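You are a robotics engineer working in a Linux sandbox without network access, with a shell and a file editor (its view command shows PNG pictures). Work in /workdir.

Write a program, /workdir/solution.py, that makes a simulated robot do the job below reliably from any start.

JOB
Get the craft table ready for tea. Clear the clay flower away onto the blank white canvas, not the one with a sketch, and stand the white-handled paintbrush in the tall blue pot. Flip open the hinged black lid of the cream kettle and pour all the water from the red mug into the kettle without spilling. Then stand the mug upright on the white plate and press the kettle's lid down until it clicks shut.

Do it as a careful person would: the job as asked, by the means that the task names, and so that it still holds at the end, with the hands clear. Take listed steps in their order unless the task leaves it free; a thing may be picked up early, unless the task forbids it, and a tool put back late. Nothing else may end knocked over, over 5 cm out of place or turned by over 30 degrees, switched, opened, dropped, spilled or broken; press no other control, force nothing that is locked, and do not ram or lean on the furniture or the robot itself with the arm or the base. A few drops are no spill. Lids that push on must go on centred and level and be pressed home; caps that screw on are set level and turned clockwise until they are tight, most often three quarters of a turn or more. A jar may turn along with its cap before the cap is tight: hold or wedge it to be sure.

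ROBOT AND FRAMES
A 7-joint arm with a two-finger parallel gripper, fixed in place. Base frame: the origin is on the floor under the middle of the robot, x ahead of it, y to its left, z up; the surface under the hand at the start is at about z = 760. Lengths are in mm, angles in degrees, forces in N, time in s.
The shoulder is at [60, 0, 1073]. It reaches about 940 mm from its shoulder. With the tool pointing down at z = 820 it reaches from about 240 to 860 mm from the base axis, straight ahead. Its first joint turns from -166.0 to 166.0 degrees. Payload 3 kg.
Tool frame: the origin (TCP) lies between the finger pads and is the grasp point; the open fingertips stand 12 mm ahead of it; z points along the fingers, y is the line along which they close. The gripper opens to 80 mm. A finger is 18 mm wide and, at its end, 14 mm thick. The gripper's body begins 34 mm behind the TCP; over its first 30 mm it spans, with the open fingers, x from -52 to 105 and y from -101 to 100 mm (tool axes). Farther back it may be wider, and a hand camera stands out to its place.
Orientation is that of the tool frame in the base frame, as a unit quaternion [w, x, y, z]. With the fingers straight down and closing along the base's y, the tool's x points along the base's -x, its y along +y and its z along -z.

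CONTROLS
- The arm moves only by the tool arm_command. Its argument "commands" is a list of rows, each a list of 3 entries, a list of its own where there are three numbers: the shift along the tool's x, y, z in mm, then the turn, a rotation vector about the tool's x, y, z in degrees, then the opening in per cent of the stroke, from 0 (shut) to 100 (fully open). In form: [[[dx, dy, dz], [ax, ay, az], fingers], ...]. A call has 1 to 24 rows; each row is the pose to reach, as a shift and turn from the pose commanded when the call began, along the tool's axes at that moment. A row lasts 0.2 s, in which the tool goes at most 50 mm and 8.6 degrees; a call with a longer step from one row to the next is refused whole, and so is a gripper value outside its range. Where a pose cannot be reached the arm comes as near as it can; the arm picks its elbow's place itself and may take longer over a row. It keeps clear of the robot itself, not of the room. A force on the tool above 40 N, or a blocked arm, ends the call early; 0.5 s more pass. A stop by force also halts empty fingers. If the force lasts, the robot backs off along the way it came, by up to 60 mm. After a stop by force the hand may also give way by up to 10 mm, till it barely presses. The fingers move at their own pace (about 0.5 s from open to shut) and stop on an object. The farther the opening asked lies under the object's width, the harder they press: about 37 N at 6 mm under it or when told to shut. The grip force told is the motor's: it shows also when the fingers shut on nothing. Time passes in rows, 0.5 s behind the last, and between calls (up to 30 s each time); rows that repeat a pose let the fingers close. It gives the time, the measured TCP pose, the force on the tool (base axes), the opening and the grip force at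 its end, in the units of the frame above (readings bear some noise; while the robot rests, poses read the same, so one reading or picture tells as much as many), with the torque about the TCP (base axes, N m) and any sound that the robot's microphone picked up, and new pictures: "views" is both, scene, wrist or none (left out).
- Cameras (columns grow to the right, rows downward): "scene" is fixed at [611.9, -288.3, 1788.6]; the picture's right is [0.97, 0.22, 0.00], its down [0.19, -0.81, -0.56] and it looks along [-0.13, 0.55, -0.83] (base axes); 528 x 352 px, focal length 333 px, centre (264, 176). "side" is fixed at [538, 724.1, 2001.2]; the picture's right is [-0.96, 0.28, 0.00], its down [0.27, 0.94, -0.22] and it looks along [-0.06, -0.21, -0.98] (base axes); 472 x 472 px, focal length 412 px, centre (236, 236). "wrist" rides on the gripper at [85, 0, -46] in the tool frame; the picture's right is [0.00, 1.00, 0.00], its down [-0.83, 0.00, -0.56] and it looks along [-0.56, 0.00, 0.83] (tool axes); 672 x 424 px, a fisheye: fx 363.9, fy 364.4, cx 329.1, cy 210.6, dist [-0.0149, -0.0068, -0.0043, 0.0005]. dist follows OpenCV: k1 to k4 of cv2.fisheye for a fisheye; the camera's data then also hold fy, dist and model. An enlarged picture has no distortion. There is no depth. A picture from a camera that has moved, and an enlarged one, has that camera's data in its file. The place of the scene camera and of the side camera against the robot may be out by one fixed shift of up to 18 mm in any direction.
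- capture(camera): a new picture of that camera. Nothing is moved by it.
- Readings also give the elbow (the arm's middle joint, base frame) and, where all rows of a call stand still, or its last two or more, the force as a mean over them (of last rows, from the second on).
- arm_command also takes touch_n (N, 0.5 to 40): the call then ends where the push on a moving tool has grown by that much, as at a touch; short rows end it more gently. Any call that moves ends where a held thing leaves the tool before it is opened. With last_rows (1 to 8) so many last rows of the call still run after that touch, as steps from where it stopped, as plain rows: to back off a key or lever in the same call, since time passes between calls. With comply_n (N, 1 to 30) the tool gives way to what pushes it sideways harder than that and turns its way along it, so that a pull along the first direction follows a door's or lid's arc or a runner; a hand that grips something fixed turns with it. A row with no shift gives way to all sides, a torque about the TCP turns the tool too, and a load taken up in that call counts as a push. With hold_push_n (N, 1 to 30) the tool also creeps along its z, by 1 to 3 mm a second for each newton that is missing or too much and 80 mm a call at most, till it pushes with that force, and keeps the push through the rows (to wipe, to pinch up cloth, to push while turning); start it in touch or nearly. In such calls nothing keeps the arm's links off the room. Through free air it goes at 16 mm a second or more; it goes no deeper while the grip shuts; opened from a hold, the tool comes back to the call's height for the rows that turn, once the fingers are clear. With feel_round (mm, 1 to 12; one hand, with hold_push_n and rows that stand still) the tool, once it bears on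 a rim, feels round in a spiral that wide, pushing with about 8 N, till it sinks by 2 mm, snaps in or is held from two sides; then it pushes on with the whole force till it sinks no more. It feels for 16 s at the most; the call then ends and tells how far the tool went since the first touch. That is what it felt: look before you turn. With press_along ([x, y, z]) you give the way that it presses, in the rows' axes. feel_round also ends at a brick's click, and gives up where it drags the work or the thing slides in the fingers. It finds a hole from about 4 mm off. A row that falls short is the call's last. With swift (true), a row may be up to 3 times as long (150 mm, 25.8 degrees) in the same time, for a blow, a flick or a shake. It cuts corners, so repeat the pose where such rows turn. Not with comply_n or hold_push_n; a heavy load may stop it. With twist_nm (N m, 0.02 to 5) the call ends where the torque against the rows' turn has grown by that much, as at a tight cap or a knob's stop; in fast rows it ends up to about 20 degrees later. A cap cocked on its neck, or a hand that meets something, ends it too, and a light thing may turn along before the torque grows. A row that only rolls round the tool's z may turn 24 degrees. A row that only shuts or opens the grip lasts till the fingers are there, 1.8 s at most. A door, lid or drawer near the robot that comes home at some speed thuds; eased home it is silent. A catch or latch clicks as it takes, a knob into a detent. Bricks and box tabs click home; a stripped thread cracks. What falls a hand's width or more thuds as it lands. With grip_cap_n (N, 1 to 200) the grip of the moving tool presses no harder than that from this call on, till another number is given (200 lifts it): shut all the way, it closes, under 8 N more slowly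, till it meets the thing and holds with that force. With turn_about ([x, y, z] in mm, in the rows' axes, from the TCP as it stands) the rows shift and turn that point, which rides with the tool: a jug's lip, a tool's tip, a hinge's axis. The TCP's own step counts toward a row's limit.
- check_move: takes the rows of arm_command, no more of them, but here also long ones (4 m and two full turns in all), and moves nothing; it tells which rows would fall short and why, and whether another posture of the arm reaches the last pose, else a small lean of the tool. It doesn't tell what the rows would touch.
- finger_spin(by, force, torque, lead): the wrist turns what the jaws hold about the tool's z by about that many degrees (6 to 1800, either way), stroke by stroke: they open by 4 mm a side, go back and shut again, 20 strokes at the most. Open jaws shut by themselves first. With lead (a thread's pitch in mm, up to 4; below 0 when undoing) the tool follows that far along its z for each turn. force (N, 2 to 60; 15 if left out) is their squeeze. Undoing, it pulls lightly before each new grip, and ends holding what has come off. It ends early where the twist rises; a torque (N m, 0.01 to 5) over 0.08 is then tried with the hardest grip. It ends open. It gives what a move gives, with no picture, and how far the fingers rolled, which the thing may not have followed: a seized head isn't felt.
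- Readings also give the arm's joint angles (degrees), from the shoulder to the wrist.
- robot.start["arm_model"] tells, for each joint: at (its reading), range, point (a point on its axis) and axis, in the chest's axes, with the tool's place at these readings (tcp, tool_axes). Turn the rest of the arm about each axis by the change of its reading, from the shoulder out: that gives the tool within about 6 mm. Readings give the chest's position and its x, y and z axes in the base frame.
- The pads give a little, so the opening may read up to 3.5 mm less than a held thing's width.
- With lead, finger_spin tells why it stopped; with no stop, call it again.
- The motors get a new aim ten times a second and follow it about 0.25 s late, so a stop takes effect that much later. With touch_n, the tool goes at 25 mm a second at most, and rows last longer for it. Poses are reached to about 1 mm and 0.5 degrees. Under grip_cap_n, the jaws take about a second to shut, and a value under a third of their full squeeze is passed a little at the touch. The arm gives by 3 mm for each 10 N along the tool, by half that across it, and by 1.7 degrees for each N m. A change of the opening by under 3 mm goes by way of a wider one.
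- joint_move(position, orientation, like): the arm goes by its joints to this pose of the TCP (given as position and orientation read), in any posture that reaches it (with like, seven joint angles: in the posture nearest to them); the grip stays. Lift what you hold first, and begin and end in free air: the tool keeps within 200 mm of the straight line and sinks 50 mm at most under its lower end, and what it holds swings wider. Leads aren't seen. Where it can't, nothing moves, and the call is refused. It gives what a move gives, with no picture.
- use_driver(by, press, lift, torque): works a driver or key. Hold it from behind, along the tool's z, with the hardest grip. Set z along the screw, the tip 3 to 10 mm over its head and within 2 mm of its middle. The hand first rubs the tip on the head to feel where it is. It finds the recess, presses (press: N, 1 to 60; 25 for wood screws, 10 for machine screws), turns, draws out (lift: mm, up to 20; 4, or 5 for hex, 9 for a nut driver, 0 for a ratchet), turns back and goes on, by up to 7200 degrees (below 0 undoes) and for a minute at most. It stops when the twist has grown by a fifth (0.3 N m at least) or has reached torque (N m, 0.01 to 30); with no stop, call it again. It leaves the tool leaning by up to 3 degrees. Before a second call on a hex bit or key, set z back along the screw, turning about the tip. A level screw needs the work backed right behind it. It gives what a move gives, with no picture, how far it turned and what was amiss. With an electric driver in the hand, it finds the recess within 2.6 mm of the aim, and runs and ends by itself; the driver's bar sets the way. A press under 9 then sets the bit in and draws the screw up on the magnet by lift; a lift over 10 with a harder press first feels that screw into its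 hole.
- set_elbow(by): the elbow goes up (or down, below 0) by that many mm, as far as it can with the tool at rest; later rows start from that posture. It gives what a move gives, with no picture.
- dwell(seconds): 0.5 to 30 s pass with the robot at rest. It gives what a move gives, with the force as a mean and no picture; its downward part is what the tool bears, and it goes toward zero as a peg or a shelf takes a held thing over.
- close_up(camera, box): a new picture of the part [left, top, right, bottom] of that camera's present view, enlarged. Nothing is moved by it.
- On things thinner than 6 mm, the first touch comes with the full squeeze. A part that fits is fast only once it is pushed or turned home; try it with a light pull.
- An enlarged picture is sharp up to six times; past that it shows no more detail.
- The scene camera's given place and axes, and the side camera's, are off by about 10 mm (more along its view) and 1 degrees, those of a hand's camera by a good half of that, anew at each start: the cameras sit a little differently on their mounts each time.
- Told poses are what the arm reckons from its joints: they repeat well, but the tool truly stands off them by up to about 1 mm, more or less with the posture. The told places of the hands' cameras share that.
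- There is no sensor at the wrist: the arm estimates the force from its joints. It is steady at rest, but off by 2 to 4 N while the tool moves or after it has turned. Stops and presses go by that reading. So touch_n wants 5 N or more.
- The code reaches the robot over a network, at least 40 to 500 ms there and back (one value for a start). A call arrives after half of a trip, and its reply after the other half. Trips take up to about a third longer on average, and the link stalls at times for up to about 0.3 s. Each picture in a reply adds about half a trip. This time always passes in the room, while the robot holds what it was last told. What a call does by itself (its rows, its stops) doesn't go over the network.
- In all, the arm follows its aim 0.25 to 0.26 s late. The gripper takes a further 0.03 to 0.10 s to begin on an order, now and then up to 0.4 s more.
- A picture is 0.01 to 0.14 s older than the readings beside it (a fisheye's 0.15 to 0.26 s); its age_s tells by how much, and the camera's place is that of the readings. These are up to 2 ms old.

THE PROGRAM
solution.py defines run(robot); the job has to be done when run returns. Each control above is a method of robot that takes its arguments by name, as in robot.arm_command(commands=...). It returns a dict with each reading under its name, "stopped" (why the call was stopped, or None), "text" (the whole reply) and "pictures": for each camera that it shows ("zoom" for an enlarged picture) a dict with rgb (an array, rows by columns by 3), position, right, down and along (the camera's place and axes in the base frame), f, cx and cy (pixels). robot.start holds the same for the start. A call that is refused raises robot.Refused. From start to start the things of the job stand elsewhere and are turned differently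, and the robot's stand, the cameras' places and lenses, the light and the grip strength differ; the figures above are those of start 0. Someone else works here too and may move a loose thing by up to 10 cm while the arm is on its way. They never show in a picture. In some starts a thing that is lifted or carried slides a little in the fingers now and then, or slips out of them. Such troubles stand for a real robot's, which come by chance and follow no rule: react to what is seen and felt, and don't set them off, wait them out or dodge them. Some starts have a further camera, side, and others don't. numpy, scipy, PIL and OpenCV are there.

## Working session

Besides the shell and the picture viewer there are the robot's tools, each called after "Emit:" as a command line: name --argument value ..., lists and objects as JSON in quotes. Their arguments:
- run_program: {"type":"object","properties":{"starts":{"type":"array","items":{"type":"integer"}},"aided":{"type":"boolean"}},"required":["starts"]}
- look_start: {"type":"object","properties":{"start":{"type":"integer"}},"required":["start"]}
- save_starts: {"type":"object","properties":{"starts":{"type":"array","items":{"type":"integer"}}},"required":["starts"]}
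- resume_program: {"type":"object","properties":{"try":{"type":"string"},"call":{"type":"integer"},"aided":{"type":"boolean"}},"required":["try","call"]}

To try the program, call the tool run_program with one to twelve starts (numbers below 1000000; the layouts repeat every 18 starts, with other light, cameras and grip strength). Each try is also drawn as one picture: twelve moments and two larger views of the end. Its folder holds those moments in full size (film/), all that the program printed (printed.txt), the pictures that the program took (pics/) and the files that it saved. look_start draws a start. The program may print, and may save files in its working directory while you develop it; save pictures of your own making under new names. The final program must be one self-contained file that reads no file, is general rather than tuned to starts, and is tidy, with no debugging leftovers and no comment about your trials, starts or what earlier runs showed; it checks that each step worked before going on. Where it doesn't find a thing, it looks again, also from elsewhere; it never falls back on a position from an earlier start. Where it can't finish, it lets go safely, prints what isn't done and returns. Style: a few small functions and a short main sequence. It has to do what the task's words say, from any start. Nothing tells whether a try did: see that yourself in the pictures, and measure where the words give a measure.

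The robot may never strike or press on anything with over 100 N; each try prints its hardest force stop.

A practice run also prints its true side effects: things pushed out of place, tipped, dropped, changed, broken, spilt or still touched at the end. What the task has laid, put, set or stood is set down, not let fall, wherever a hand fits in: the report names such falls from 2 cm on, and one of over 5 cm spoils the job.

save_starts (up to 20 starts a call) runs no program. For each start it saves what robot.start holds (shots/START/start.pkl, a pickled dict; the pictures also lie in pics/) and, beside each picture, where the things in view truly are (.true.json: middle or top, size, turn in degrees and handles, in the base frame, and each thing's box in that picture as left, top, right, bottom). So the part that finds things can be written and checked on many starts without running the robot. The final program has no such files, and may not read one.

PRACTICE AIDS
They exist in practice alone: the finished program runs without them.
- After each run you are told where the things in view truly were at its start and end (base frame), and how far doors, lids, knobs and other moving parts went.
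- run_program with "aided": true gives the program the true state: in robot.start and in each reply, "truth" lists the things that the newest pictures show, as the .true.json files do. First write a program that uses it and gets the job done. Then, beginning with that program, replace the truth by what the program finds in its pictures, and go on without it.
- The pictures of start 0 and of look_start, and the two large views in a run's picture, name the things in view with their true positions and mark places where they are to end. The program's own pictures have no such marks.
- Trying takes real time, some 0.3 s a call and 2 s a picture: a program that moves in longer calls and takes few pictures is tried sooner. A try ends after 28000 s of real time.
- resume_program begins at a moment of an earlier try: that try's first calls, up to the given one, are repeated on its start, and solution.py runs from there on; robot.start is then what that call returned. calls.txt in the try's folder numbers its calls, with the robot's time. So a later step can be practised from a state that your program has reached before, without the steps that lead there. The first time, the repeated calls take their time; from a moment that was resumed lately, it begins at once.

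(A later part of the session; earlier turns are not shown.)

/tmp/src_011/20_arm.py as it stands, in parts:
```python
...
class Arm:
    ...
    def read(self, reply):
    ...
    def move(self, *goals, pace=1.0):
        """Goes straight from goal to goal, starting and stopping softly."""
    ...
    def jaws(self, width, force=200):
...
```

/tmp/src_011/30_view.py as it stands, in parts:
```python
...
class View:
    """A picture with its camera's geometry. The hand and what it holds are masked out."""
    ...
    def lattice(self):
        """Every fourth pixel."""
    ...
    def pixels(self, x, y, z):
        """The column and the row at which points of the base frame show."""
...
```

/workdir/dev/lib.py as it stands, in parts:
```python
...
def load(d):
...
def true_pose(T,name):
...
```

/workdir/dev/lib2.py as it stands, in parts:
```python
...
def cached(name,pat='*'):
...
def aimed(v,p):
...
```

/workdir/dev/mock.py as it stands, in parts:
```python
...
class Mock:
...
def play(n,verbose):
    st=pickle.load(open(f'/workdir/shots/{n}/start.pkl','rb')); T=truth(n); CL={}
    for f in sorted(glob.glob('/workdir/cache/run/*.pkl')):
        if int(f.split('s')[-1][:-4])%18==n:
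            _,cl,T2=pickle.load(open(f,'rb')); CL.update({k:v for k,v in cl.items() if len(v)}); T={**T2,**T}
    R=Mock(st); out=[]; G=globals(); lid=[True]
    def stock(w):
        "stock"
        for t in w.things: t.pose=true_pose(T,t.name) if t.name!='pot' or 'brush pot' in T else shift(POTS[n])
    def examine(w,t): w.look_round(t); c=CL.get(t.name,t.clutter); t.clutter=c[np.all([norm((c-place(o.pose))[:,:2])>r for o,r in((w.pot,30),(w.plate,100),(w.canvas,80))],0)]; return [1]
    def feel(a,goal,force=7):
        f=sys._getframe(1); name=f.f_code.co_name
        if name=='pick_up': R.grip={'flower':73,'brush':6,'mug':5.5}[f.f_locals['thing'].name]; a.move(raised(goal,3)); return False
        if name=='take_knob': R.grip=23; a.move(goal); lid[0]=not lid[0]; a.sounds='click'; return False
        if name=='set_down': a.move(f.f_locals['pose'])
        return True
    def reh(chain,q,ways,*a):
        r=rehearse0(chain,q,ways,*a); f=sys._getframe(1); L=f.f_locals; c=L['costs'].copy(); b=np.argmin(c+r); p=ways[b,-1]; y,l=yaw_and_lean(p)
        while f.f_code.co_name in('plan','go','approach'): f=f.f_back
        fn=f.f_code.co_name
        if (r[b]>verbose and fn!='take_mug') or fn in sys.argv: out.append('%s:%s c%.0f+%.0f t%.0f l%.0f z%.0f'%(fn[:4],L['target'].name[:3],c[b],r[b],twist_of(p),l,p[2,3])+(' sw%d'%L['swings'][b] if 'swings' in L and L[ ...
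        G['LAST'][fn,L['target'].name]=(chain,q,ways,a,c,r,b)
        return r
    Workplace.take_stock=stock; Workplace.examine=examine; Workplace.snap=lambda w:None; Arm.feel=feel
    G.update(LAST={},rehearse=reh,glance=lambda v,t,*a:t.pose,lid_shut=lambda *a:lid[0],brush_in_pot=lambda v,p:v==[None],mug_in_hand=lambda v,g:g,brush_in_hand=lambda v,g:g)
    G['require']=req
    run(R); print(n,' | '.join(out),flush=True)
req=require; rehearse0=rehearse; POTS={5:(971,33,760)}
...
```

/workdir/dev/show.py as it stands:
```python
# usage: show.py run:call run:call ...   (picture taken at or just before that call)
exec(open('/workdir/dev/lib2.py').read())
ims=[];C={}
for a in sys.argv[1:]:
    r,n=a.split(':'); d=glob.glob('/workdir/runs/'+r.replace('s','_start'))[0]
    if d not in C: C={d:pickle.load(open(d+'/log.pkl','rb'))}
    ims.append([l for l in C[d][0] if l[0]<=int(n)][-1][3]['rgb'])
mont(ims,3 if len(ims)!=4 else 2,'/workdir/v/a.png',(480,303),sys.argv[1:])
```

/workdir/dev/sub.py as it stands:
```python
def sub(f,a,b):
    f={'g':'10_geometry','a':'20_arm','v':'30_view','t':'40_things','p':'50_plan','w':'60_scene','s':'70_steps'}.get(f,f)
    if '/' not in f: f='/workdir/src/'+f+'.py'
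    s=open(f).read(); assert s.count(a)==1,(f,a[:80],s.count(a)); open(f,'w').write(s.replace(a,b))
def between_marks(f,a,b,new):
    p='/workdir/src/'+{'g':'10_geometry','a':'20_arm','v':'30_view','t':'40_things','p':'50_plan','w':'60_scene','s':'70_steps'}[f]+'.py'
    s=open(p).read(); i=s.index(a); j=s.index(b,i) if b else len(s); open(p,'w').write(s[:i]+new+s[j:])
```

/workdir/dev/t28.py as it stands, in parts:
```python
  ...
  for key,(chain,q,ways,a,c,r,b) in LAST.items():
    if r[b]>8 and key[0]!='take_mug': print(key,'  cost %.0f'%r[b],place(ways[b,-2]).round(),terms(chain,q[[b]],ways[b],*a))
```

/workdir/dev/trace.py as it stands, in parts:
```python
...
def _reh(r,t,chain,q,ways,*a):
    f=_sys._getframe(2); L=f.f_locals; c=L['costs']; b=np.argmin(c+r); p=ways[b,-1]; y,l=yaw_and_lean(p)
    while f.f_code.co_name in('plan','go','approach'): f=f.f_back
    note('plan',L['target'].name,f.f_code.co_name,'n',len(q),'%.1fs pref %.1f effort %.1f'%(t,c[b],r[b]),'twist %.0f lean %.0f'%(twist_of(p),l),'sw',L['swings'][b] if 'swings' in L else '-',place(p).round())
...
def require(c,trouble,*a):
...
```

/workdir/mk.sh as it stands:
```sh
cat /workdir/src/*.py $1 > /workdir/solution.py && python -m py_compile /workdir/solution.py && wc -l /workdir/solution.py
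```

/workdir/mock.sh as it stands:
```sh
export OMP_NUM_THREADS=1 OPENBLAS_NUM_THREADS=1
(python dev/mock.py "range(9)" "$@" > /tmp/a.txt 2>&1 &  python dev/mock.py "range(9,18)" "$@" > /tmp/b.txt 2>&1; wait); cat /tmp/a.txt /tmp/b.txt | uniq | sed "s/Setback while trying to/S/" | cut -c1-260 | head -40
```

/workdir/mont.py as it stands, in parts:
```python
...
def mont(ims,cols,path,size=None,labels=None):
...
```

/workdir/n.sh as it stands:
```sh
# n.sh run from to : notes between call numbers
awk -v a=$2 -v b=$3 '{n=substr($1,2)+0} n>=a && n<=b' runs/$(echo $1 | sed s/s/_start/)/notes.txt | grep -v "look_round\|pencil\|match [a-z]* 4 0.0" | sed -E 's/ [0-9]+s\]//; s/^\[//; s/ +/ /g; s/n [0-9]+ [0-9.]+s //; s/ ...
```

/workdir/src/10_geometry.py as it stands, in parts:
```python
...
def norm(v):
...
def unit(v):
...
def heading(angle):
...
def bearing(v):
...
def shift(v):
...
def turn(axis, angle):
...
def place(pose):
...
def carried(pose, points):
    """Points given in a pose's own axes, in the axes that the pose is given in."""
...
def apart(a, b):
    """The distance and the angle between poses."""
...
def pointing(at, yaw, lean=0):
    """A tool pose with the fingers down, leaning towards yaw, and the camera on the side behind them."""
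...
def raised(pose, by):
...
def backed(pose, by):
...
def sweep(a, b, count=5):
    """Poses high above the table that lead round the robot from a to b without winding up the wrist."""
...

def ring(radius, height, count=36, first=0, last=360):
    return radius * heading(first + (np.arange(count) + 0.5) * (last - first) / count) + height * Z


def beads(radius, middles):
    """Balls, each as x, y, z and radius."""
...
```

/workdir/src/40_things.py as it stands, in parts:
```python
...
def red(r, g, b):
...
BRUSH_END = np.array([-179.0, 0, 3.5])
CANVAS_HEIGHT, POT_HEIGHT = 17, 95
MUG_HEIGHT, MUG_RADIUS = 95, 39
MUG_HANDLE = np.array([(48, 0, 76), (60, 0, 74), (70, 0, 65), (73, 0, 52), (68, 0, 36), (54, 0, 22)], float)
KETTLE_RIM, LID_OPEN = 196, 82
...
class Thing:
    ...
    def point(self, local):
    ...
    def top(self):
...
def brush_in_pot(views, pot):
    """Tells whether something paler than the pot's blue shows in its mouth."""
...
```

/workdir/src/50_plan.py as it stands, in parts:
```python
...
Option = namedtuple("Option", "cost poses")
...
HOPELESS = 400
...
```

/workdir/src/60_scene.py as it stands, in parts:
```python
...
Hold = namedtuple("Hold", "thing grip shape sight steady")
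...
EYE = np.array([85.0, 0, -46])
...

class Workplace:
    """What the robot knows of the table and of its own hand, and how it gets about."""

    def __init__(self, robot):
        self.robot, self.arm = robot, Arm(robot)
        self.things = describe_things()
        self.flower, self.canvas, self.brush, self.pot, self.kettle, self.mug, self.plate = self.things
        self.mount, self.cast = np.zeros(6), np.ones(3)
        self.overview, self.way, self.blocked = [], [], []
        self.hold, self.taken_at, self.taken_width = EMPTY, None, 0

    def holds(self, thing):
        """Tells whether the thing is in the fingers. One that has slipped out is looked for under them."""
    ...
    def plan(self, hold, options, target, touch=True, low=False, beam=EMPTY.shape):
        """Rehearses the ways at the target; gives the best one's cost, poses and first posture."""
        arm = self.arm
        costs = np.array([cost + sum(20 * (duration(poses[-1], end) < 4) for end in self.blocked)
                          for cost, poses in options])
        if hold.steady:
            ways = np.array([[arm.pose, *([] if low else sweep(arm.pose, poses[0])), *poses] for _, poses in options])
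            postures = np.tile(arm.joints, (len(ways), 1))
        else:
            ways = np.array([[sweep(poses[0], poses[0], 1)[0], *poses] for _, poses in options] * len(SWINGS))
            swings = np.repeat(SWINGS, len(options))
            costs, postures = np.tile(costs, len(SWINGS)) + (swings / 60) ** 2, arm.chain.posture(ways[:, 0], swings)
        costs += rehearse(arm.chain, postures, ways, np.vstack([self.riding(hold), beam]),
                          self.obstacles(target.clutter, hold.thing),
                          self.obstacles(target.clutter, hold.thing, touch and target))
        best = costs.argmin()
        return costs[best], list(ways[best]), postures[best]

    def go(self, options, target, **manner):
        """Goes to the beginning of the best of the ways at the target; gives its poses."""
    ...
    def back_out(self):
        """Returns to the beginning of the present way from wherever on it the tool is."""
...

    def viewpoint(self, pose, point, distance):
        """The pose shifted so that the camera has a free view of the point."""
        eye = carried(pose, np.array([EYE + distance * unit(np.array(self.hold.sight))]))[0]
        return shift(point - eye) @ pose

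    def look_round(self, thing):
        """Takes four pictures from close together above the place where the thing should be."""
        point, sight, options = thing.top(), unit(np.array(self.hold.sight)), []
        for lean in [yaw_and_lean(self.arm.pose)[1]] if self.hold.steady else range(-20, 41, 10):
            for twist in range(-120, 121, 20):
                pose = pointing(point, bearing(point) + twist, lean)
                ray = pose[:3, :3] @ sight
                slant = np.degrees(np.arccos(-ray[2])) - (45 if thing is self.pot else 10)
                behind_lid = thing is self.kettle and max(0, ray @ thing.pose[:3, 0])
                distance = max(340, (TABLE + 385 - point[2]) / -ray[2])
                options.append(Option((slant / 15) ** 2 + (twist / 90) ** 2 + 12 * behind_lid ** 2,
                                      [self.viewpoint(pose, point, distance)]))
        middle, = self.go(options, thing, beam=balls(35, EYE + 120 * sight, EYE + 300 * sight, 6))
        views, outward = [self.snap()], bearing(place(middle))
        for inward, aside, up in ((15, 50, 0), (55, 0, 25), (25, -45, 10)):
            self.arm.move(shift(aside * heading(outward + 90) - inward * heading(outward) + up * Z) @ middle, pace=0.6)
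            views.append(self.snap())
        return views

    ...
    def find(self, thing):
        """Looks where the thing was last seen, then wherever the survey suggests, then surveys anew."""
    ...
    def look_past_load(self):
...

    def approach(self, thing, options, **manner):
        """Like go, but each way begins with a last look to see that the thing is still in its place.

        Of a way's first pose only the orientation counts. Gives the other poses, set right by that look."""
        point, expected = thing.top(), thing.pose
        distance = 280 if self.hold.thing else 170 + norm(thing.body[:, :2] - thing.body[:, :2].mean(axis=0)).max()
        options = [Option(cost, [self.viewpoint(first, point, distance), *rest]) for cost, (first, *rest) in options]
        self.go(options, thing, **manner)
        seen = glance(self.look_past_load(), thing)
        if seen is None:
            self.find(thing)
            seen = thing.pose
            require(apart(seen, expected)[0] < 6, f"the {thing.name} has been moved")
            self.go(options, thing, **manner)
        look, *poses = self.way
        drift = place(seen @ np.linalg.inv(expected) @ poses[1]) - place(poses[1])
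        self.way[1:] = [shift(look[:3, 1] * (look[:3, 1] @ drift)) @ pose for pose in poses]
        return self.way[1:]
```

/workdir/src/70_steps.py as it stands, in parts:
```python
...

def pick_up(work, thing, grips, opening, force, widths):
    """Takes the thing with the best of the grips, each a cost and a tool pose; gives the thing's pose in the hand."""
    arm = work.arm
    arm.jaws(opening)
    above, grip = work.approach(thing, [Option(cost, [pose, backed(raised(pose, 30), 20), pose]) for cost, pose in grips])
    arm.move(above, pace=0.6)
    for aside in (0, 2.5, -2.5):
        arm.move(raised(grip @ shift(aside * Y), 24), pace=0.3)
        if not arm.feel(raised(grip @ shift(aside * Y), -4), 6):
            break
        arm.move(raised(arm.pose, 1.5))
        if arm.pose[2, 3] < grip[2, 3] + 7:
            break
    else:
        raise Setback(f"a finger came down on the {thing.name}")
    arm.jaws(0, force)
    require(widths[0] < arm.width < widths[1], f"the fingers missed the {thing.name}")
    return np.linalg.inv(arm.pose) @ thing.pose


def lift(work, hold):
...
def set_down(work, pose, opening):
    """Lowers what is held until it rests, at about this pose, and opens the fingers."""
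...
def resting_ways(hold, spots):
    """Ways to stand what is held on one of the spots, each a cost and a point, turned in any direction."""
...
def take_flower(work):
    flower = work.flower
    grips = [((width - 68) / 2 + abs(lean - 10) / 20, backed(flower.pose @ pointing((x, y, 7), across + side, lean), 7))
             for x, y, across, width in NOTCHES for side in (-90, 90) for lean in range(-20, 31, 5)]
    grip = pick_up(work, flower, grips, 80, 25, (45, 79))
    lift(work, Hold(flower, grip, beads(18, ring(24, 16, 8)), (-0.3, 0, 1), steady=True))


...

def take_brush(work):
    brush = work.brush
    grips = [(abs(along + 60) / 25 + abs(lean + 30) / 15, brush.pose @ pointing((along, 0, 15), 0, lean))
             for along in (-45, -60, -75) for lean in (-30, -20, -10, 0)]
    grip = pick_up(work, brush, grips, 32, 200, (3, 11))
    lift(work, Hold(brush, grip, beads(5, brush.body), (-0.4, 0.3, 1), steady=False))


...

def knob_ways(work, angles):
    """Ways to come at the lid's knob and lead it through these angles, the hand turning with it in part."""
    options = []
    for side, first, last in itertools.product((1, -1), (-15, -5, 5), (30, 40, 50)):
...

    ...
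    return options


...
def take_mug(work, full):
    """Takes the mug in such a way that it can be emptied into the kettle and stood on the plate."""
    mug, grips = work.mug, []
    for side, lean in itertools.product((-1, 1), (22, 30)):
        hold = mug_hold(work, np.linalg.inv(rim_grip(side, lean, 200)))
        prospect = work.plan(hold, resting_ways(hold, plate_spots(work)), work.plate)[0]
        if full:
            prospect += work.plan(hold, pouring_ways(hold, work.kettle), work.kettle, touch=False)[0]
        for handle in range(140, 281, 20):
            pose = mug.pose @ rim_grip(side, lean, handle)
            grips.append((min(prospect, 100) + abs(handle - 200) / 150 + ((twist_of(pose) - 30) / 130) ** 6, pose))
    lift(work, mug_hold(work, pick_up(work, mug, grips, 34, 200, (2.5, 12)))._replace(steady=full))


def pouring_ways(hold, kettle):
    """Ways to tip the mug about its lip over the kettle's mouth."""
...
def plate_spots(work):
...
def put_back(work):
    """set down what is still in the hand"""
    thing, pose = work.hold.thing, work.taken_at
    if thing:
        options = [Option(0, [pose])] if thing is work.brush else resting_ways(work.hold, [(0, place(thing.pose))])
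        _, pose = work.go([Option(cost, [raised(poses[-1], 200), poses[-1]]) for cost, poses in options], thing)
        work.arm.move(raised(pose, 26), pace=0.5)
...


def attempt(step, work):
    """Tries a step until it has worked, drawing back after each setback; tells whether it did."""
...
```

```bash
cd /workdir && python - <<'E'
exec(open('dev/sub.py').read())
sub('s','''        if not arm.feel(raised(grip @ shift(aside * Y), -4), 6):
            break
        arm.move(raised(arm.pose, 1.5))
        if arm.pose[2, 3] < grip[2, 3] + 7:
''','''        arm.feel(raised(grip @ shift(aside * Y), -4), 6)
        arm.move(raised(arm.pose, 1.5))
        if arm.pose[2, 3] < grip[2, 3] + 8:
''')
between_marks('s','def take_brush','def knob_ways','''def brush_hold(work, grip):
    return Hold(work.brush, grip, beads(5, work.brush.body), (-0.4, 0.3, 1), steady=False)


def take_brush(work):
    """Takes the brush in such a way that it can be stood in the pot."""
    brush, grips = work.brush, []
    for along, lean in itertools.product((-50, -70), (-30, -15, 0)):
        grip = pointing((along, 0, 13), 0, lean)
        hold = brush_hold(work, np.linalg.inv(grip))
        prospect = work.plan(hold, potting_ways(hold, work.pot), work.pot)[0]
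        grips.append((min(prospect, 100) + (along + 70) / 40 + (lean + 30) / 10, brush.pose @ grip))
    lift(work, brush_hold(work, pick_up(work, brush, grips, 32, 200, (3, 11))))


def potting_ways(hold, pot):
    """Ways to lower the brush into the pot, bristles up, and to draw back from it."""
    options, floor = [], pot.point((0, 0, 4))
    for twist, tilt in itertools.product(range(-90, 91, 10), range(-16, 17, 8)):
        yaw = bearing(floor) + twist
        offset = 0.8 * tilt * heading(yaw)
        pose = shift(floor - offset) @ turn(Z, yaw) @ turn(Y, tilt - 90) @ shift(-BRUSH_END) @ np.linalg.inv(hold.grip)
        above, away = shift(offset) @ raised(pose, POT_HEIGHT + 20), raised(backed(pose, 70), 50)
        poses = [pointing(floor + 300 * Z, yaw, 20), above, pose, away, overhead(away)]
        options.append(Option(abs(twist) / 90 + abs(tilt) / 16, poses))
    return options


def stand_brush(work):
    """stand the white-handled paintbrush in the blue pot"""
    brush, pot = work.brush, work.pot
    if not work.holds(brush):
        if brush_in_pot(work.find(pot), pot):
            return
        work.find(brush)
        take_brush(work)
    above, pose, away, clear = work.approach(pot, potting_ways(work.hold, pot))
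    work.arm.move(above, pace=0.7)
    work.look_past_load()
    set_down(work, pose, 50)
    work.way = [clear, away, pose]
    work.back_out()
    require(brush_in_pot(work.find(pot), pot), "the brush was not seen in the pot")


''')
sub('g','''def ring(''','''def overhead(pose):
    """The nearest pose from which the hand can travel."""
    return sweep(pose, pose, 1)[0]


def ring(''')
sub('w','sweep(poses[0], poses[0], 1)[0]','overhead(poses[0])')
# the last look is part of what is rehearsed ahead
sub('w','''    def viewpoint(self, pose, point, distance):
        """The pose shifted so that the camera has a free view of the point."""
        eye = carried(pose, np.array([EYE + distance * unit(np.array(self.hold.sight))]))[0]
        return shift(point - eye) @ pose

''','')
sub('w','[self.viewpoint(pose, point, distance)]','[viewpoint(self.hold, pose, point, distance)]')
sub('w','''

class Workplace:''','''

def viewpoint(hold, pose, point, distance):
    """The pose shifted so that the camera has a free view of the point."""
    return shift(point - carried(pose, EYE + distance * unit(np.array([hold.sight])))[0]) @ pose


def with_look(hold, options, thing):
    """The ways, each with its first pose shifted to where the camera sees the thing."""
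    distance = 280 if hold.thing else 170 + norm(thing.body[:, :2] - thing.body[:, :2].mean(axis=0)).max()
    return [Option(cost, [viewpoint(hold, first, thing.top(), distance), *rest]) for cost, (first, *rest) in options]


class Workplace:''')
between_marks('w','    def approach','        self.go(options, thing, **manner)\n        seen = glance','''    def prospect(self, hold, thing, options, **manner):
        """What it would cost to approach the thing with this hold."""
        return min(self.plan(hold, with_look(hold, options, thing), thing, **manner)[0], HOPELESS / 4)

    def approach(self, thing, options, **manner):
        """Like go, but each way begins with a last look to see that the thing is still in its place.

        Gives the way's other poses, set right by that look."""
        options, expected = with_look(self.hold, options, thing), thing.pose
''')
sub('s','''work.plan(hold, potting_ways(hold, work.pot), work.pot)[0]
        grips.append((min(prospect, 100) +''','''work.prospect(hold, work.pot, potting_ways(hold, work.pot))
        grips.append((prospect +''')
sub('s','work.plan(hold, resting_ways(hold, plate_spots(work)), work.plate)[0]','work.prospect(hold, work.plate, resting_ways(hold, plate_spots(work)))')
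sub('s','work.plan(hold, pouring_ways(hold, work.kettle), work.kettle, touch=False)[0]','work.prospect(hold, work.kettle, pouring_ways(hold, work.kettle), touch=False)')
sub('s','min(prospect, 100) + abs(handle','prospect + abs(handle')
between_marks('s','def attempt','def run','''def recover(work, trouble):
    """Frees the hand and draws back; what cannot be brought to its target is put down, to be taken anew."""
    arm = work.arm
    if isinstance(trouble, Blocked) and work.holds(work.hold.thing):
        work.blocked += work.way[-1:]
    if work.holds(None):
        arm.jaws(arm.width + 25)
        arm.move(backed(arm.pose, 20), pace=0.3)
    work.back_out()
    if isinstance(trouble, OutOfReach):
        put_back(work)


def attempt(step, work):
    """Tries a step until it has worked; tells whether it did."""
    trouble = None
    for _ in range(8):
        try:
            if trouble:
                recover(work, trouble)
            step(work)
            return True
        except Setback as setback:
            print(f"Setback while trying to {step.__doc__}: {setback}")
            trouble = setback
    return False


''')
sub('s','''    thing, pose = work.hold.thing, work.taken_at
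    if thing:
''','''    thing, pose = work.hold.thing, work.taken_at
    work.back_out()
    if thing:
''')
sub('dev/mock.py',"in('plan','go','approach')","in('plan','go','approach','prospect')")
sub('dev/mock.py',"fn!='take_mug'","fn not in('take_mug','take_brush')")
sub('dev/mock.py',"brush_in_pot=lambda v,p:v==[None]","brush_in_pot=lambda v,p:('stand_brush','pot') in LAST")
sub('dev/trace.py',"in('plan','go','approach')","in('plan','go','approach','prospect')")
sub('dev/mock.py',"    G['require']=req\n","""    if 'only' in sys.argv:
        w=Workplace(R); stock(w); [attempt(G[s],w) for s in sys.argv[sys.argv.index('only')+1:]]; print(n,' | '.join(out),flush=True); return
""")
E
time sh mock.sh 3 pick_up only stand_brush
```

```text
0 pick:bru c0+0 t-63 l-30 z781 | stan:pot c0+0 t-22 l60 z1210
1 pick:bru c0+0 t-130 l-30 z781 | stan:pot c0+0 t-22 l60 z1210
2 pick:bru c3+0 t20 l-15 z781 | stan:pot c1+0 t-21 l59 z1210
3 pick:bru c12+0 t67 l0 z781 sw-70 | stan:pot c2+6 t-43 l74 z1210 sw35
4 pick:bru c2+0 t-121 l-30 z781 | stan:pot c1+0 t-54 l68 z1210 sw35
5 pick:bru c1+0 t41 l-30 z781 | stan:pot c0+1 t-43 l60 z1210
6 pick:bru c0+0 t-28 l-30 z781 | stan:pot c0+0 t-43 l60 z1210
7 pick:bru c1+0 t-96 l-30 z781 | stan:pot c0+0 t-43 l60 z1210
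8 pick:bru c3+7 t22 l-15 z781 | stan:pot c1+0 t-21 l67 z1210
9 pick:bru c4+0 t108 l-15 z781 sw-70 | stan:pot c1+0 t-43 l75 z1210 sw35
10 pick:bru c7+48 t126 l-15 z781 sw-70 | stan:pot c2+2 t-21 l59 z1210 sw-35
11 pick:bru c3+0 t39 l-15 z781 | stan:pot c0+1 t-22 l75 z1210
12 pick:bru c2+0 t56 l-30 z781 | stan:pot c1+0 t-43 l68 z1210 sw35
13 pick:bru c0+0 t-30 l-30 z781 | stan:pot c0+0 t-22 l60 z1210
14 pick:bru c3+0 t194 l-15 z781 sw-35 | stan:pot c1+0 t-54 l75 z1210 sw35
15 pick:bru c16+1 t77 l-15 z781 sw-70 | stan:pot c1+0 t-43 l75 z1210 sw35
16 pick:bru c0+11 t-130 l-30 z781 | stan:pot c0+0 t33 l60 z1210
17 pick:bru c3+0 t-45 l-15 z781 | stan:pot c1+0 t-21 l67 z1210
real	1m18.947s
user	2m33.142s
sys	0m0.821s
```

```bash
cd /workdir && export OMP_NUM_THREADS=1 OPENBLAS_NUM_THREADS=1; python - <<'E'
exec(open('dev/sub.py').read())
sub('s','range(-16, 17, 8)','(-16, -8, 0, 8, 16, 22)')
sub('s','abs(twist) / 90 + abs(tilt) / 16','abs(twist) / 90 + (tilt / 12) ** 2')
sub('dev/t28.py',"key[0]!='take_mug'","key[0] not in('take_mug','take_brush')")
sub('dev/t28.py',"r[b]>8","r[b]>4")
E
(python dev/t28.py "10,16" take_brush pick_up only stand_brush > /tmp/a.txt & python dev/t28.py "8,15,3" take_brush pick_up only stand_brush >/tmp/b.txt; wait); cat /tmp/a.txt /tmp/b.txt | sed 's/ z1210//g; s/take:pot//g' | cut -c1-400
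```

```text
10  c0+0 t-22 l60 |  c1+2 t-42 l67 sw-35 |  c0+56 t11 l90 sw35 |  c0+1 t-11 l60 |  c2+2 t-21 l59 sw-35 |  c4+33 t-21 l68 | pick:bru c39+0 t126 l0 z781 | stan:pot c4+23 t-32 l68
('stand_brush', 'pot')   cost 23 [922.   5. 945.] [(2, (5, 'limb', 7, [370, 130, 956], 1.0)), (3, (12, 'limb', 7, [370, 130, 956], 0.2))]
16  c0+0 t33 l60 |  c0+0 t33 l75 |  c1+2 t54 l82 |  c0+0 t33 l60 |  c1+1 t11 l67 sw35 |  c4+3 t-42 l68 sw35 | pick:bru c0+11 t-130 l-30 z781 | stan:pot c0+0 t33 l60
('pick_up', 'brush')   cost 11 [596. 239. 828.] [(1, (14, 'hand', 14, [552, 158, 855], 1.0)), (2, (7, 'hand', 20, [548, 163, 855], 1.0))]
8  c0+0 t0 l60 |  c1+0 t-21 l67 |  c1+1 t-53 l82 sw35 |  c0+0 t0 l60 |  c1+0 t-21 l67 |  c4+3 t-21 l68 | pick:bru c3+7 t22 l-15 z781 | stan:pot c1+0 t-21 l67
('pick_up', 'brush')   cost 7 [623. 449. 830.] [(2, (9, 'hand', 14, [672, 492, 816], 1.0))]
15  c3+2 t-55 l76 sw35 |  c1+12 t-54 l83 sw35 |  c1+124 t-43 l82 sw35 |  c1+16 t-54 l68 sw35 |  c1+49 t-54 l83 sw35 |  c3+132 t-42 l74 sw35 | pick:bru c16+1 t77 l-15 z781 sw-70 | stan:pot c1+0 t-43 l75 sw35
3  c0+0 t-22 l60 |  c1+0 t-43 l75 sw35 |  c1+1 t-64 l82 sw35 |  c0+0 t-22 l60 |  c1+0 t-32 l67 sw35 |  c4+3 t-42 l68 sw35 | pick:bru c12+0 t67 l0 z781 sw-70 | stan:pot c4+3 t-42 l68 sw35
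```

```bash
cd /workdir && python - <<'E'
exec(open('dev/sub.py').read())
sub('s','def pick_up(work, thing, grips, opening, force, widths):','def pick_up(work, thing, grips, force, widths):')
sub('s','''    arm = work.arm
    arm.jaws(opening)
    above, grip = work.approach(thing, [Option(cost, [pose, backed(raised(pose, 30), 20), pose]) for cost, pose in grips])
''','''    arm, options = work.arm, [Option(cost, [pose, backed(raised(pose, 30), 20), pose]) for cost, pose in grips]
    above, grip = work.approach(thing, options)
''')
sub('s','''    flower = work.flower
    grips''','''    flower = work.flower
    work.arm.jaws(80)
    grips''')
sub('s','grips, 80, 25,','grips, 25,')
sub('s','''    brush, grips = work.brush, []
''','''    brush, grips = work.brush, []
    work.arm.jaws(32)
''')
sub('s','grips, 32, 200,','grips, 200,')
sub('s','''    mug, grips = work.mug, []
''','''    mug, grips = work.mug, []
    work.arm.jaws(34)
''')
sub('s','grips, 34, 200,','grips, 200,')
E
export OMP_NUM_THREADS=1 OPENBLAS_NUM_THREADS=1; python dev/mock.py "[0]" 3; sh mk.sh dev/trace.py
```

```text
0 pick:flo c4+5 t-6 l10 z786
1381 /workdir/solution.py
```

Emit:
run_program --starts '[46,38]' --aided true

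```text
start 46: the program ran to its end; ended at 617 s after 354 calls; force stops 0; side effects: none; picture: runs/014_start46/film.png
truly, at the start (base frame, mm): clay flower middle [699.0, 231.0, 789.0], turned 180.0 degrees; blank canvas middle [704.0, -94.0, 768.0], turned 7.0 degrees; flat paintbrush middle [569.0, 147.0, 772.0], turned 142.0 degrees; brush pot top [966.0, -21.0, 764.0], turned -172.0 degrees; kettle lid middle [317.0, 185.0, 959.0], turned to -0.0 degrees (shut 0.0, open 82.0); mug middle [462.0, -25.0, 807.0], turned 33.0 degrees; kettle middle [296.0, 203.0, 858.0], turned 141.0 degrees; side plate middle [305.0, 569.0, 770.0], turned 171.0 degrees
truly, at the end (base frame, mm): clay flower middle [682.0, -98.0, 794.0], turned 150.0 degrees; blank canvas middle [704.0, -94.0, 768.0], turned 7.0 degrees; flat paintbrush middle [981.0, -37.0, 845.0], turned -37.0 degrees; brush pot top [966.0, -21.0, 764.0], turned -171.0 degrees; kettle lid middle [316.0, 184.0, 959.0], turned to -0.0 degrees (shut 0.0, open 82.0); mug middle [323.0, 562.0, 814.0], turned -33.0 degrees; kettle middle [296.0, 202.0, 858.0], turned 139.0 degrees; side plate middle [305.0, 569.0, 770.0], turned 171.0 degrees
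truly, parts that move: kettle lid turns from 0 (shut) to 82 (open) degrees: -0 at the start, -0 to 82 on the way, -0 at the end; kettle switch turns from 0 (shut) to 14 (open) degrees: -0 at the start, -0 to -0 on the way, 0 at the end; silver bottle flip lid turns from 0 (shut) to 150 (open) degrees: -0 at the start, -0 to -0 on the way, -0 at the end; ivory bottle flip lid turns from 0 (shut) to 150 (open) degrees: -0 at the start, -0 to -0 on the way, -0 at the end; stone taupe bottle flip lid turns from 0 (shut) to 150 (open) degrees: -0 at the start, -0 to -0 on the way, -0 at the end; dryer switch turns from -10 (shut) to 10 (open) degrees: -10 at the start, -10 to -10 on the way, -10 at the end; dryer heat dial turns from -50 (shut) to 50 (open) degrees: -50 at the start, -50 to -50 on the way, -50 at the end; slate grey bottle flip lid turns from 0 (shut) to 150 (open) degrees: 0 at the start, 0 to 0 on the way, 0 at the end

start 38: the program ran to its end; ended at 608 s after 396 calls; force stops 0; side effects: none; picture: runs/014_start38/film.png
truly, at the start (base frame, mm): clay flower middle [749.0, 381.0, 789.0], turned -180.0 degrees; blank canvas middle [725.0, 30.0, 768.0], turned -102.0 degrees; flat paintbrush middle [611.0, 362.0, 772.0], turned 51.0 degrees; brush pot top [890.0, 74.0, 764.0], turned 48.0 degrees; kettle lid middle [393.0, 418.0, 959.0], turned to -0.0 degrees (shut 0.0, open 82.0); mug middle [480.0, 183.0, 807.0], turned -106.0 degrees; kettle middle [393.0, 446.0, 858.0], turned 93.0 degrees; side plate middle [474.0, 725.0, 770.0], turned -63.0 degrees
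truly, at the end (base frame, mm): clay flower middle [705.0, 28.0, 794.0], turned 164.0 degrees; blank canvas middle [725.0, 30.0, 768.0], turned -102.0 degrees; flat paintbrush middle [911.0, 72.0, 845.0], turned -12.0 degrees; brush pot top [890.0, 74.0, 764.0], turned 48.0 degrees; kettle lid middle [393.0, 416.0, 959.0], turned to -0.0 degrees (shut 0.0, open 82.0); mug middle [468.0, 716.0, 814.0], turned -156.0 degrees; kettle middle [391.0, 444.0, 858.0], turned 95.0 degrees; side plate middle [474.0, 725.0, 770.0], turned -63.0 degrees
truly, parts that move: kettle lid turns from 0 (shut) to 82 (open) degrees: -0 at the start, -0 to 82 on the way, -0 at the end; kettle switch turns from 0 (shut) to 14 (open) degrees: -0 at the start, -0 to -0 on the way, 0 at the end; silver bottle flip lid turns from 0 (shut) to 150 (open) degrees: -0 at the start, -0 to -0 on the way, -0 at the end; dryer switch turns from -10 (shut) to 10 (open) degrees: -10 at the start, -10 to -10 on the way, -10 at the end; dryer heat dial turns from -50 (shut) to 50 (open) degrees: -50 at the start, -50 to -50 on the way, -50 at the end; ivory bottle flip lid turns from 0 (shut) to 150 (open) degrees: -0 at the start, -0 to -0 on the way, -0 at the end; stone taupe bottle flip lid turns from 0 (shut) to 150 (open) degrees: -0 at the start, -0 to -0 on the way, -0 at the end; slate grey bottle flip lid turns from 0 (shut) to 150 (open) degrees: 0 at the start, 0 to 0 on the way, 0 at the end
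Setback while trying to pour the water from the red mug into the kettle: what is held has turned in the fingers
Setback while trying to stand the mug on the white plate: the mug was not seen on the plate
```

```bash
cd /workdir; sh n.sh 014s38 272 350 | grep -v take_mug; export OMP_NUM_THREADS=1 OPENBLAS_NUM_THREADS=1; python dev/show.py $(grep "mug in hand\|match mug 1" runs/014_start38/notes.txt | sed -E 's/^\[([0-9]+).*/014s38:\1/')
```

```text
275 arm {grip_cap_n: 200} z 840.4 w 5.9 F [0.8,-1,0.4] 
276 INHAND mug [ 31.6 -35.4 21.6] tilt 3 z 855 w 5.6
278 plan kettle pour_water pref 4.2 effort 0 twist 85 lean -84 sw - [ 374. 377. 1122.]
281 INHAND mug [ 30.5 -35.5 24.7] tilt 5 z 1173 w 5.3
284 mug in hand turned 24; tilt est 24 true 5
284 SETBACK what is held has turned in the fingers
287 plan kettle pour_water pref 3.2 effort 0 twist 85 lean -60 sw - [ 375. 375. 1094.]
292 mug in hand turned 6; tilt est 6 true 29
292 match kettle 1 0.099 err(-3,1.2,0|0.8)
300 mug in hand turned 6; tilt est 120 true 85
303 ===== pour_water True
304 plan plate put_on pref 2.6 effort 8.9 twist -58 lean 54 sw 35 [462. 743. 843.]
306 REFUSED joint_move it found no way there; nothing moved
311 mug in hand turned 6; tilt est 6 true 29
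311 match plate 1 0.535 err(0.6,1.4,0|0)
313 arm {touch_n: 6} z 852.9 w 5.3 F [1.5,0.1,-3.6] row 11: touch 
314 arm {touch_n: 8} z 852.8 w 5.3 F [-1,-0.4,-0.6] row 4: touch 
315 TRUTH mug [464,711,815] -179 -> [473,710,816] -177 tilt 19 
316 TRUTH mug [473,710,816] -177 -> [468,716,814] -156 tilt 0 
319 match mug 1 0.046 err(-15.9,-19.4,10|-27)
319 SETBACK the mug was not seen on the plate
336 match mug 4 0.409 err(-0.3,-1.4,1|-0.8)
```

View /workdir/v/a.png

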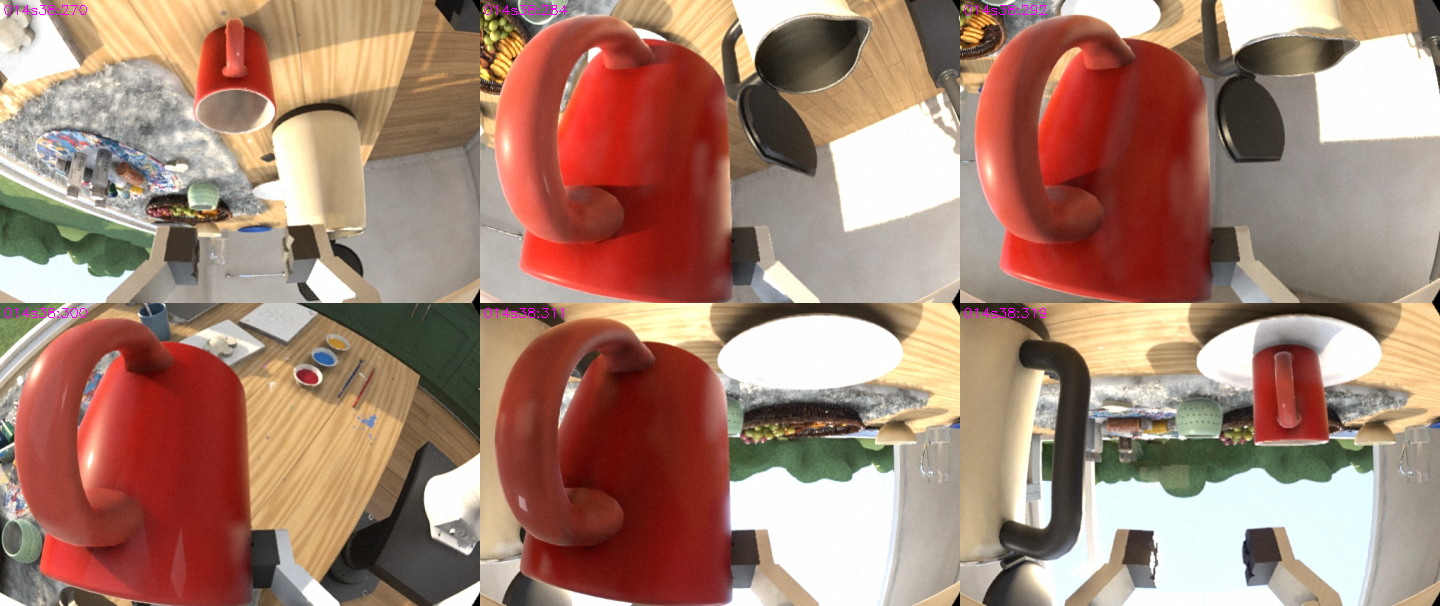

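```bash
cd /workdir && python - <<'E'
exec(open('dev/sub.py').read())
between_marks('t','def mug_in_hand','def brush_in_hand','''def mug_silhouette(camera, rays):
    """Which of a camera's rays meet the mug; the camera's pose is given in the mug's axes."""
    eye, ways = place(camera), rays @ camera[:3, :3].T
    handle = np.linspace(MUG_HANDLE[:-1], MUG_HANDLE[1:], 3, endpoint=False).reshape(-1, 3) - eye
    on_handle = (ways @ handle.T > np.sqrt(abs(norm(handle) ** 2 - 6 ** 2))).any(axis=-1)
    ways = ways / norm(ways[..., :2])[..., None]
    nearest = -ways[..., :2] @ eye[:2]
    inside = MUG_RADIUS ** 2 + nearest ** 2 - eye[:2] @ eye[:2]
    height = eye[2] + ways[..., 2] * (nearest - np.sqrt(abs(inside)))
    return on_handle | (nearest > 0) & (inside > 0) & (height > 6) & (height < MUG_HEIGHT)


def mug_in_hand(view, grip):
    """The mug's pose in the hand: turned and slid from the given one so that it covers what shows red."""
    rays, camera = view.rays(view.lattice()), np.linalg.inv(view.tool) @ view.pose
    redness = cv2.resize(red(*cv2.split(view.layers)[:3]), rays.shape[1::-1]) - 0.5
    return max((turn(Y, angle) @ grip @ shift(-slide * Z) for angle in range(-60, 41, 2) for slide in (-3, 0, 3, 6, 9)),
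               key=lambda pose: redness[mug_silhouette(np.linalg.inv(pose) @ camera, rays)].sum())


''')
E
cat > dev/t34.py <<'E'
exec(open('/workdir/dev/lib2.py').read())
ims=[];lab=[]
for d in sys.argv[1:]:
    J=pickle.load(open(d+'/joints.pkl','rb')); L,m,c,st,cl=pickle.load(open(d+'/log.pkl','rb')); H={}; g=None
    for n,f,k,o,h in J:
        g=(g if g is not None else h[1]) if h and h[0]=='mug' else None; H[n]=g
    out=[]
    for n,f,name,p,t,r,T in L:
        if H.get(n-1) is None: continue
        v=View(p,t,r,m,c); g=H[n-1]; t0=time.time(); e=mug_in_hand(v,g); t0=time.time()-t0; tl=np.degrees(np.arccos((t@e)[2,2]))
        out.append('%d: turned %.0f slid %.0f tilt %.0f/%d'%(n,apart(e,g)[1],np.linalg.inv(e)[2,3]-np.linalg.inv(g)[2,3],tl,T['mug']['tilt']))
        if len(out)==1 or abs(tl-T['mug']['tilt'])>5:
            S=mug_silhouette(np.linalg.inv(t@e)@v.pose,v.rays(v.lattice())); im=v.rgb.copy(); cv2.drawContours(im,cv2.findContours(cv2.resize(np.uint8(S),im.shape[1::-1]),cv2.RETR_LIST,1)[0],-1,(0,255,0),2); ims.append(im); lab.append(d[5:]+':%d'%n)
    print(d,out,'%.1fs'%t0)
mont(ims[:9],3,'/workdir/v/a.png',(400,252),lab[:9])
E
export OMP_NUM_THREADS=1 OPENBLAS_NUM_THREADS=1; python dev/t34.py runs/013* runs/014*
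```

```text
runs/013_start46 ['340: turned 4 slid -3 tilt 4/1', '348: turned 4 slid -3 tilt 110/114', '357: turned 4 slid 0 tilt 4/1'] 0.3s
runs/013_start47 ['277: turned 2 slid -3 tilt 2/1', '285: turned 0 slid -3 tilt 114/113', '294: turned 0 slid -3 tilt 0/1'] 0.3s
runs/014_start38 ['284: turned 10 slid -3 tilt 10/5', '292: turned 10 slid -3 tilt 34/29', '300: turned 8 slid 0 tilt 82/85', '311: turned 6 slid 0 tilt 30/29'] 0.3s
runs/014_start46 ['285: turned 6 slid -3 tilt 6/1', '293: turned 2 slid 0 tilt 112/114', '302: turned 4 slid -3 tilt 4/1'] 0.3s
```

View /workdir/v/a.png

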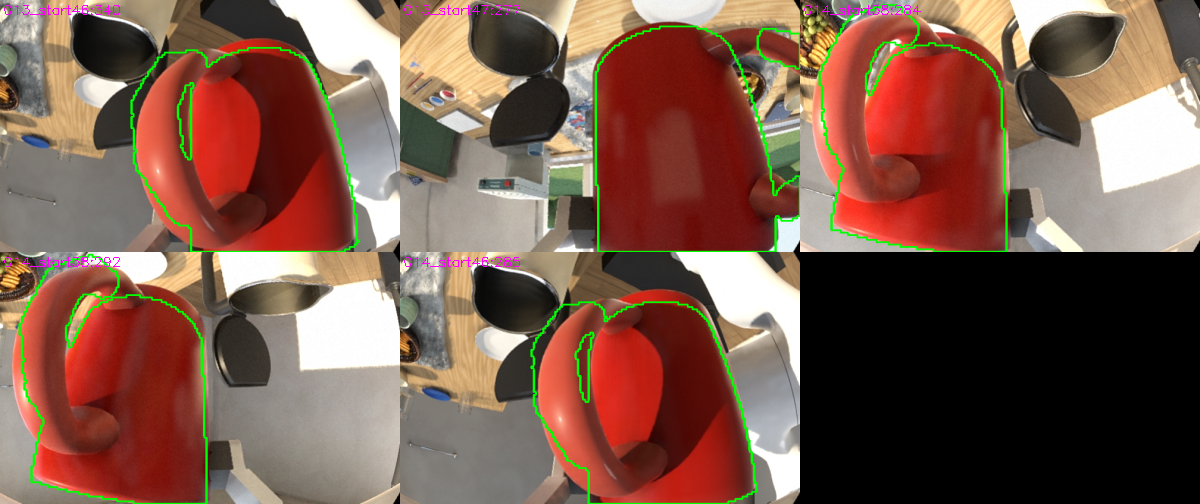

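```bash
cd /workdir && cat > dev/t35.py <<'E'
exec(open('/workdir/dev/lib2.py').read())
xs,zs=np.meshgrid(np.arange(30,85,.25),np.arange(100,0,-.25)); P=np.dstack([xs,0*xs,zs]); tot=0; w=0; k=0
for i,vs,T in itertools.chain(cached('mug','01*'),cached('survey','011*'),cached('kettle','011*')):
    q=true_pose(T,'mug')
    if q[2,3]>770: continue
    for v in vs:
        e=place(np.linalg.inv(q)@v.pose)
        if not aimed(v,place(q)+50*Z) or abs(unit(e-(60,0,50))[1])<.5: continue
        r=cv2.remap(red(*cv2.split(v.layers)[:3]),*v.pixels(*np.moveaxis(carried(q,P),-1,0)),cv2.INTER_LINEAR); tot=tot+r; k+=1
print(k); im=cv2.cvtColor(np.uint8(255*tot/k),cv2.COLOR_GRAY2RGB); im=cv2.resize(im,None,fx=2,fy=2)
for x,_,z in MUG_HANDLE: cv2.circle(im,(int((x-30)*8),int((100-z)*8)),48,(255,0,0),1)
for x in range(40,85,10): cv2.line(im,((x-30)*8,0),((x-30)*8,800),(0,160,0))
for z in range(10,100,10): cv2.line(im,(0,(100-z)*8),(800,(100-z)*8),(0,160,0))
cv2.imwrite('v/a.png',cv2.resize(im[...,::-1],None,fx=.7,fy=.7,interpolation=cv2.INTER_AREA))
E
export OMP_NUM_THREADS=1 OPENBLAS_NUM_THREADS=1; python dev/t35.py
```

```text
10
```

View /workdir/v/a.png

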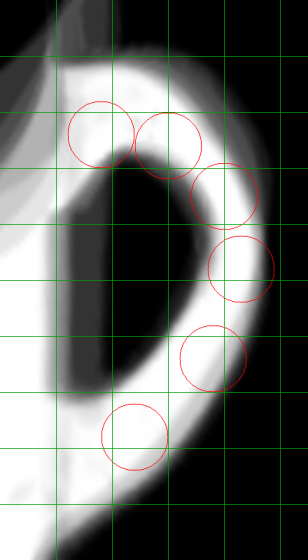

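```bash
cd /workdir && python - <<'E'
exec(open('dev/sub.py').read())
sub('t','[(48, 0, 76), (60, 0, 74), (70, 0, 65), (73, 0, 52), (68, 0, 36), (54, 0, 22)]','[(44, 0, 80), (55, 0, 81), (65, 0, 73), (71, 0, 57), (67, 0, 40), (57, 0, 27), (45, 0, 19)]')
sub('t','(45, 0, 19)], float)','(45, 0, 19.0)])')
sub('t','- 6 ** 2','- 5.5 ** 2')
sub('t','(height > 6)','(height > 3)')
E
export OMP_NUM_THREADS=1 OPENBLAS_NUM_THREADS=1; python dev/t34.py runs/013* runs/014*; sh mk.sh dev/trace.py
```

```text
runs/013_start46 ['340: turned 4 slid -3 tilt 4/1', '348: turned 2 slid 0 tilt 112/114', '357: turned 4 slid -3 tilt 4/1'] 0.3s
runs/013_start47 ['277: turned 2 slid 0 tilt 2/1', '285: turned 4 slid 0 tilt 110/113', '294: turned 4 slid 0 tilt 4/1'] 0.4s
runs/014_start38 ['284: turned 6 slid 0 tilt 6/5', '292: turned 6 slid 0 tilt 30/29', '300: turned 8 slid 0 tilt 82/85', '311: turned 6 slid 0 tilt 30/29'] 0.4s
runs/014_start46 ['285: turned 4 slid -3 tilt 4/1', '293: turned 2 slid 0 tilt 112/114', '302: turned 4 slid -3 tilt 4/1'] 0.4s
1383 /workdir/solution.py
```

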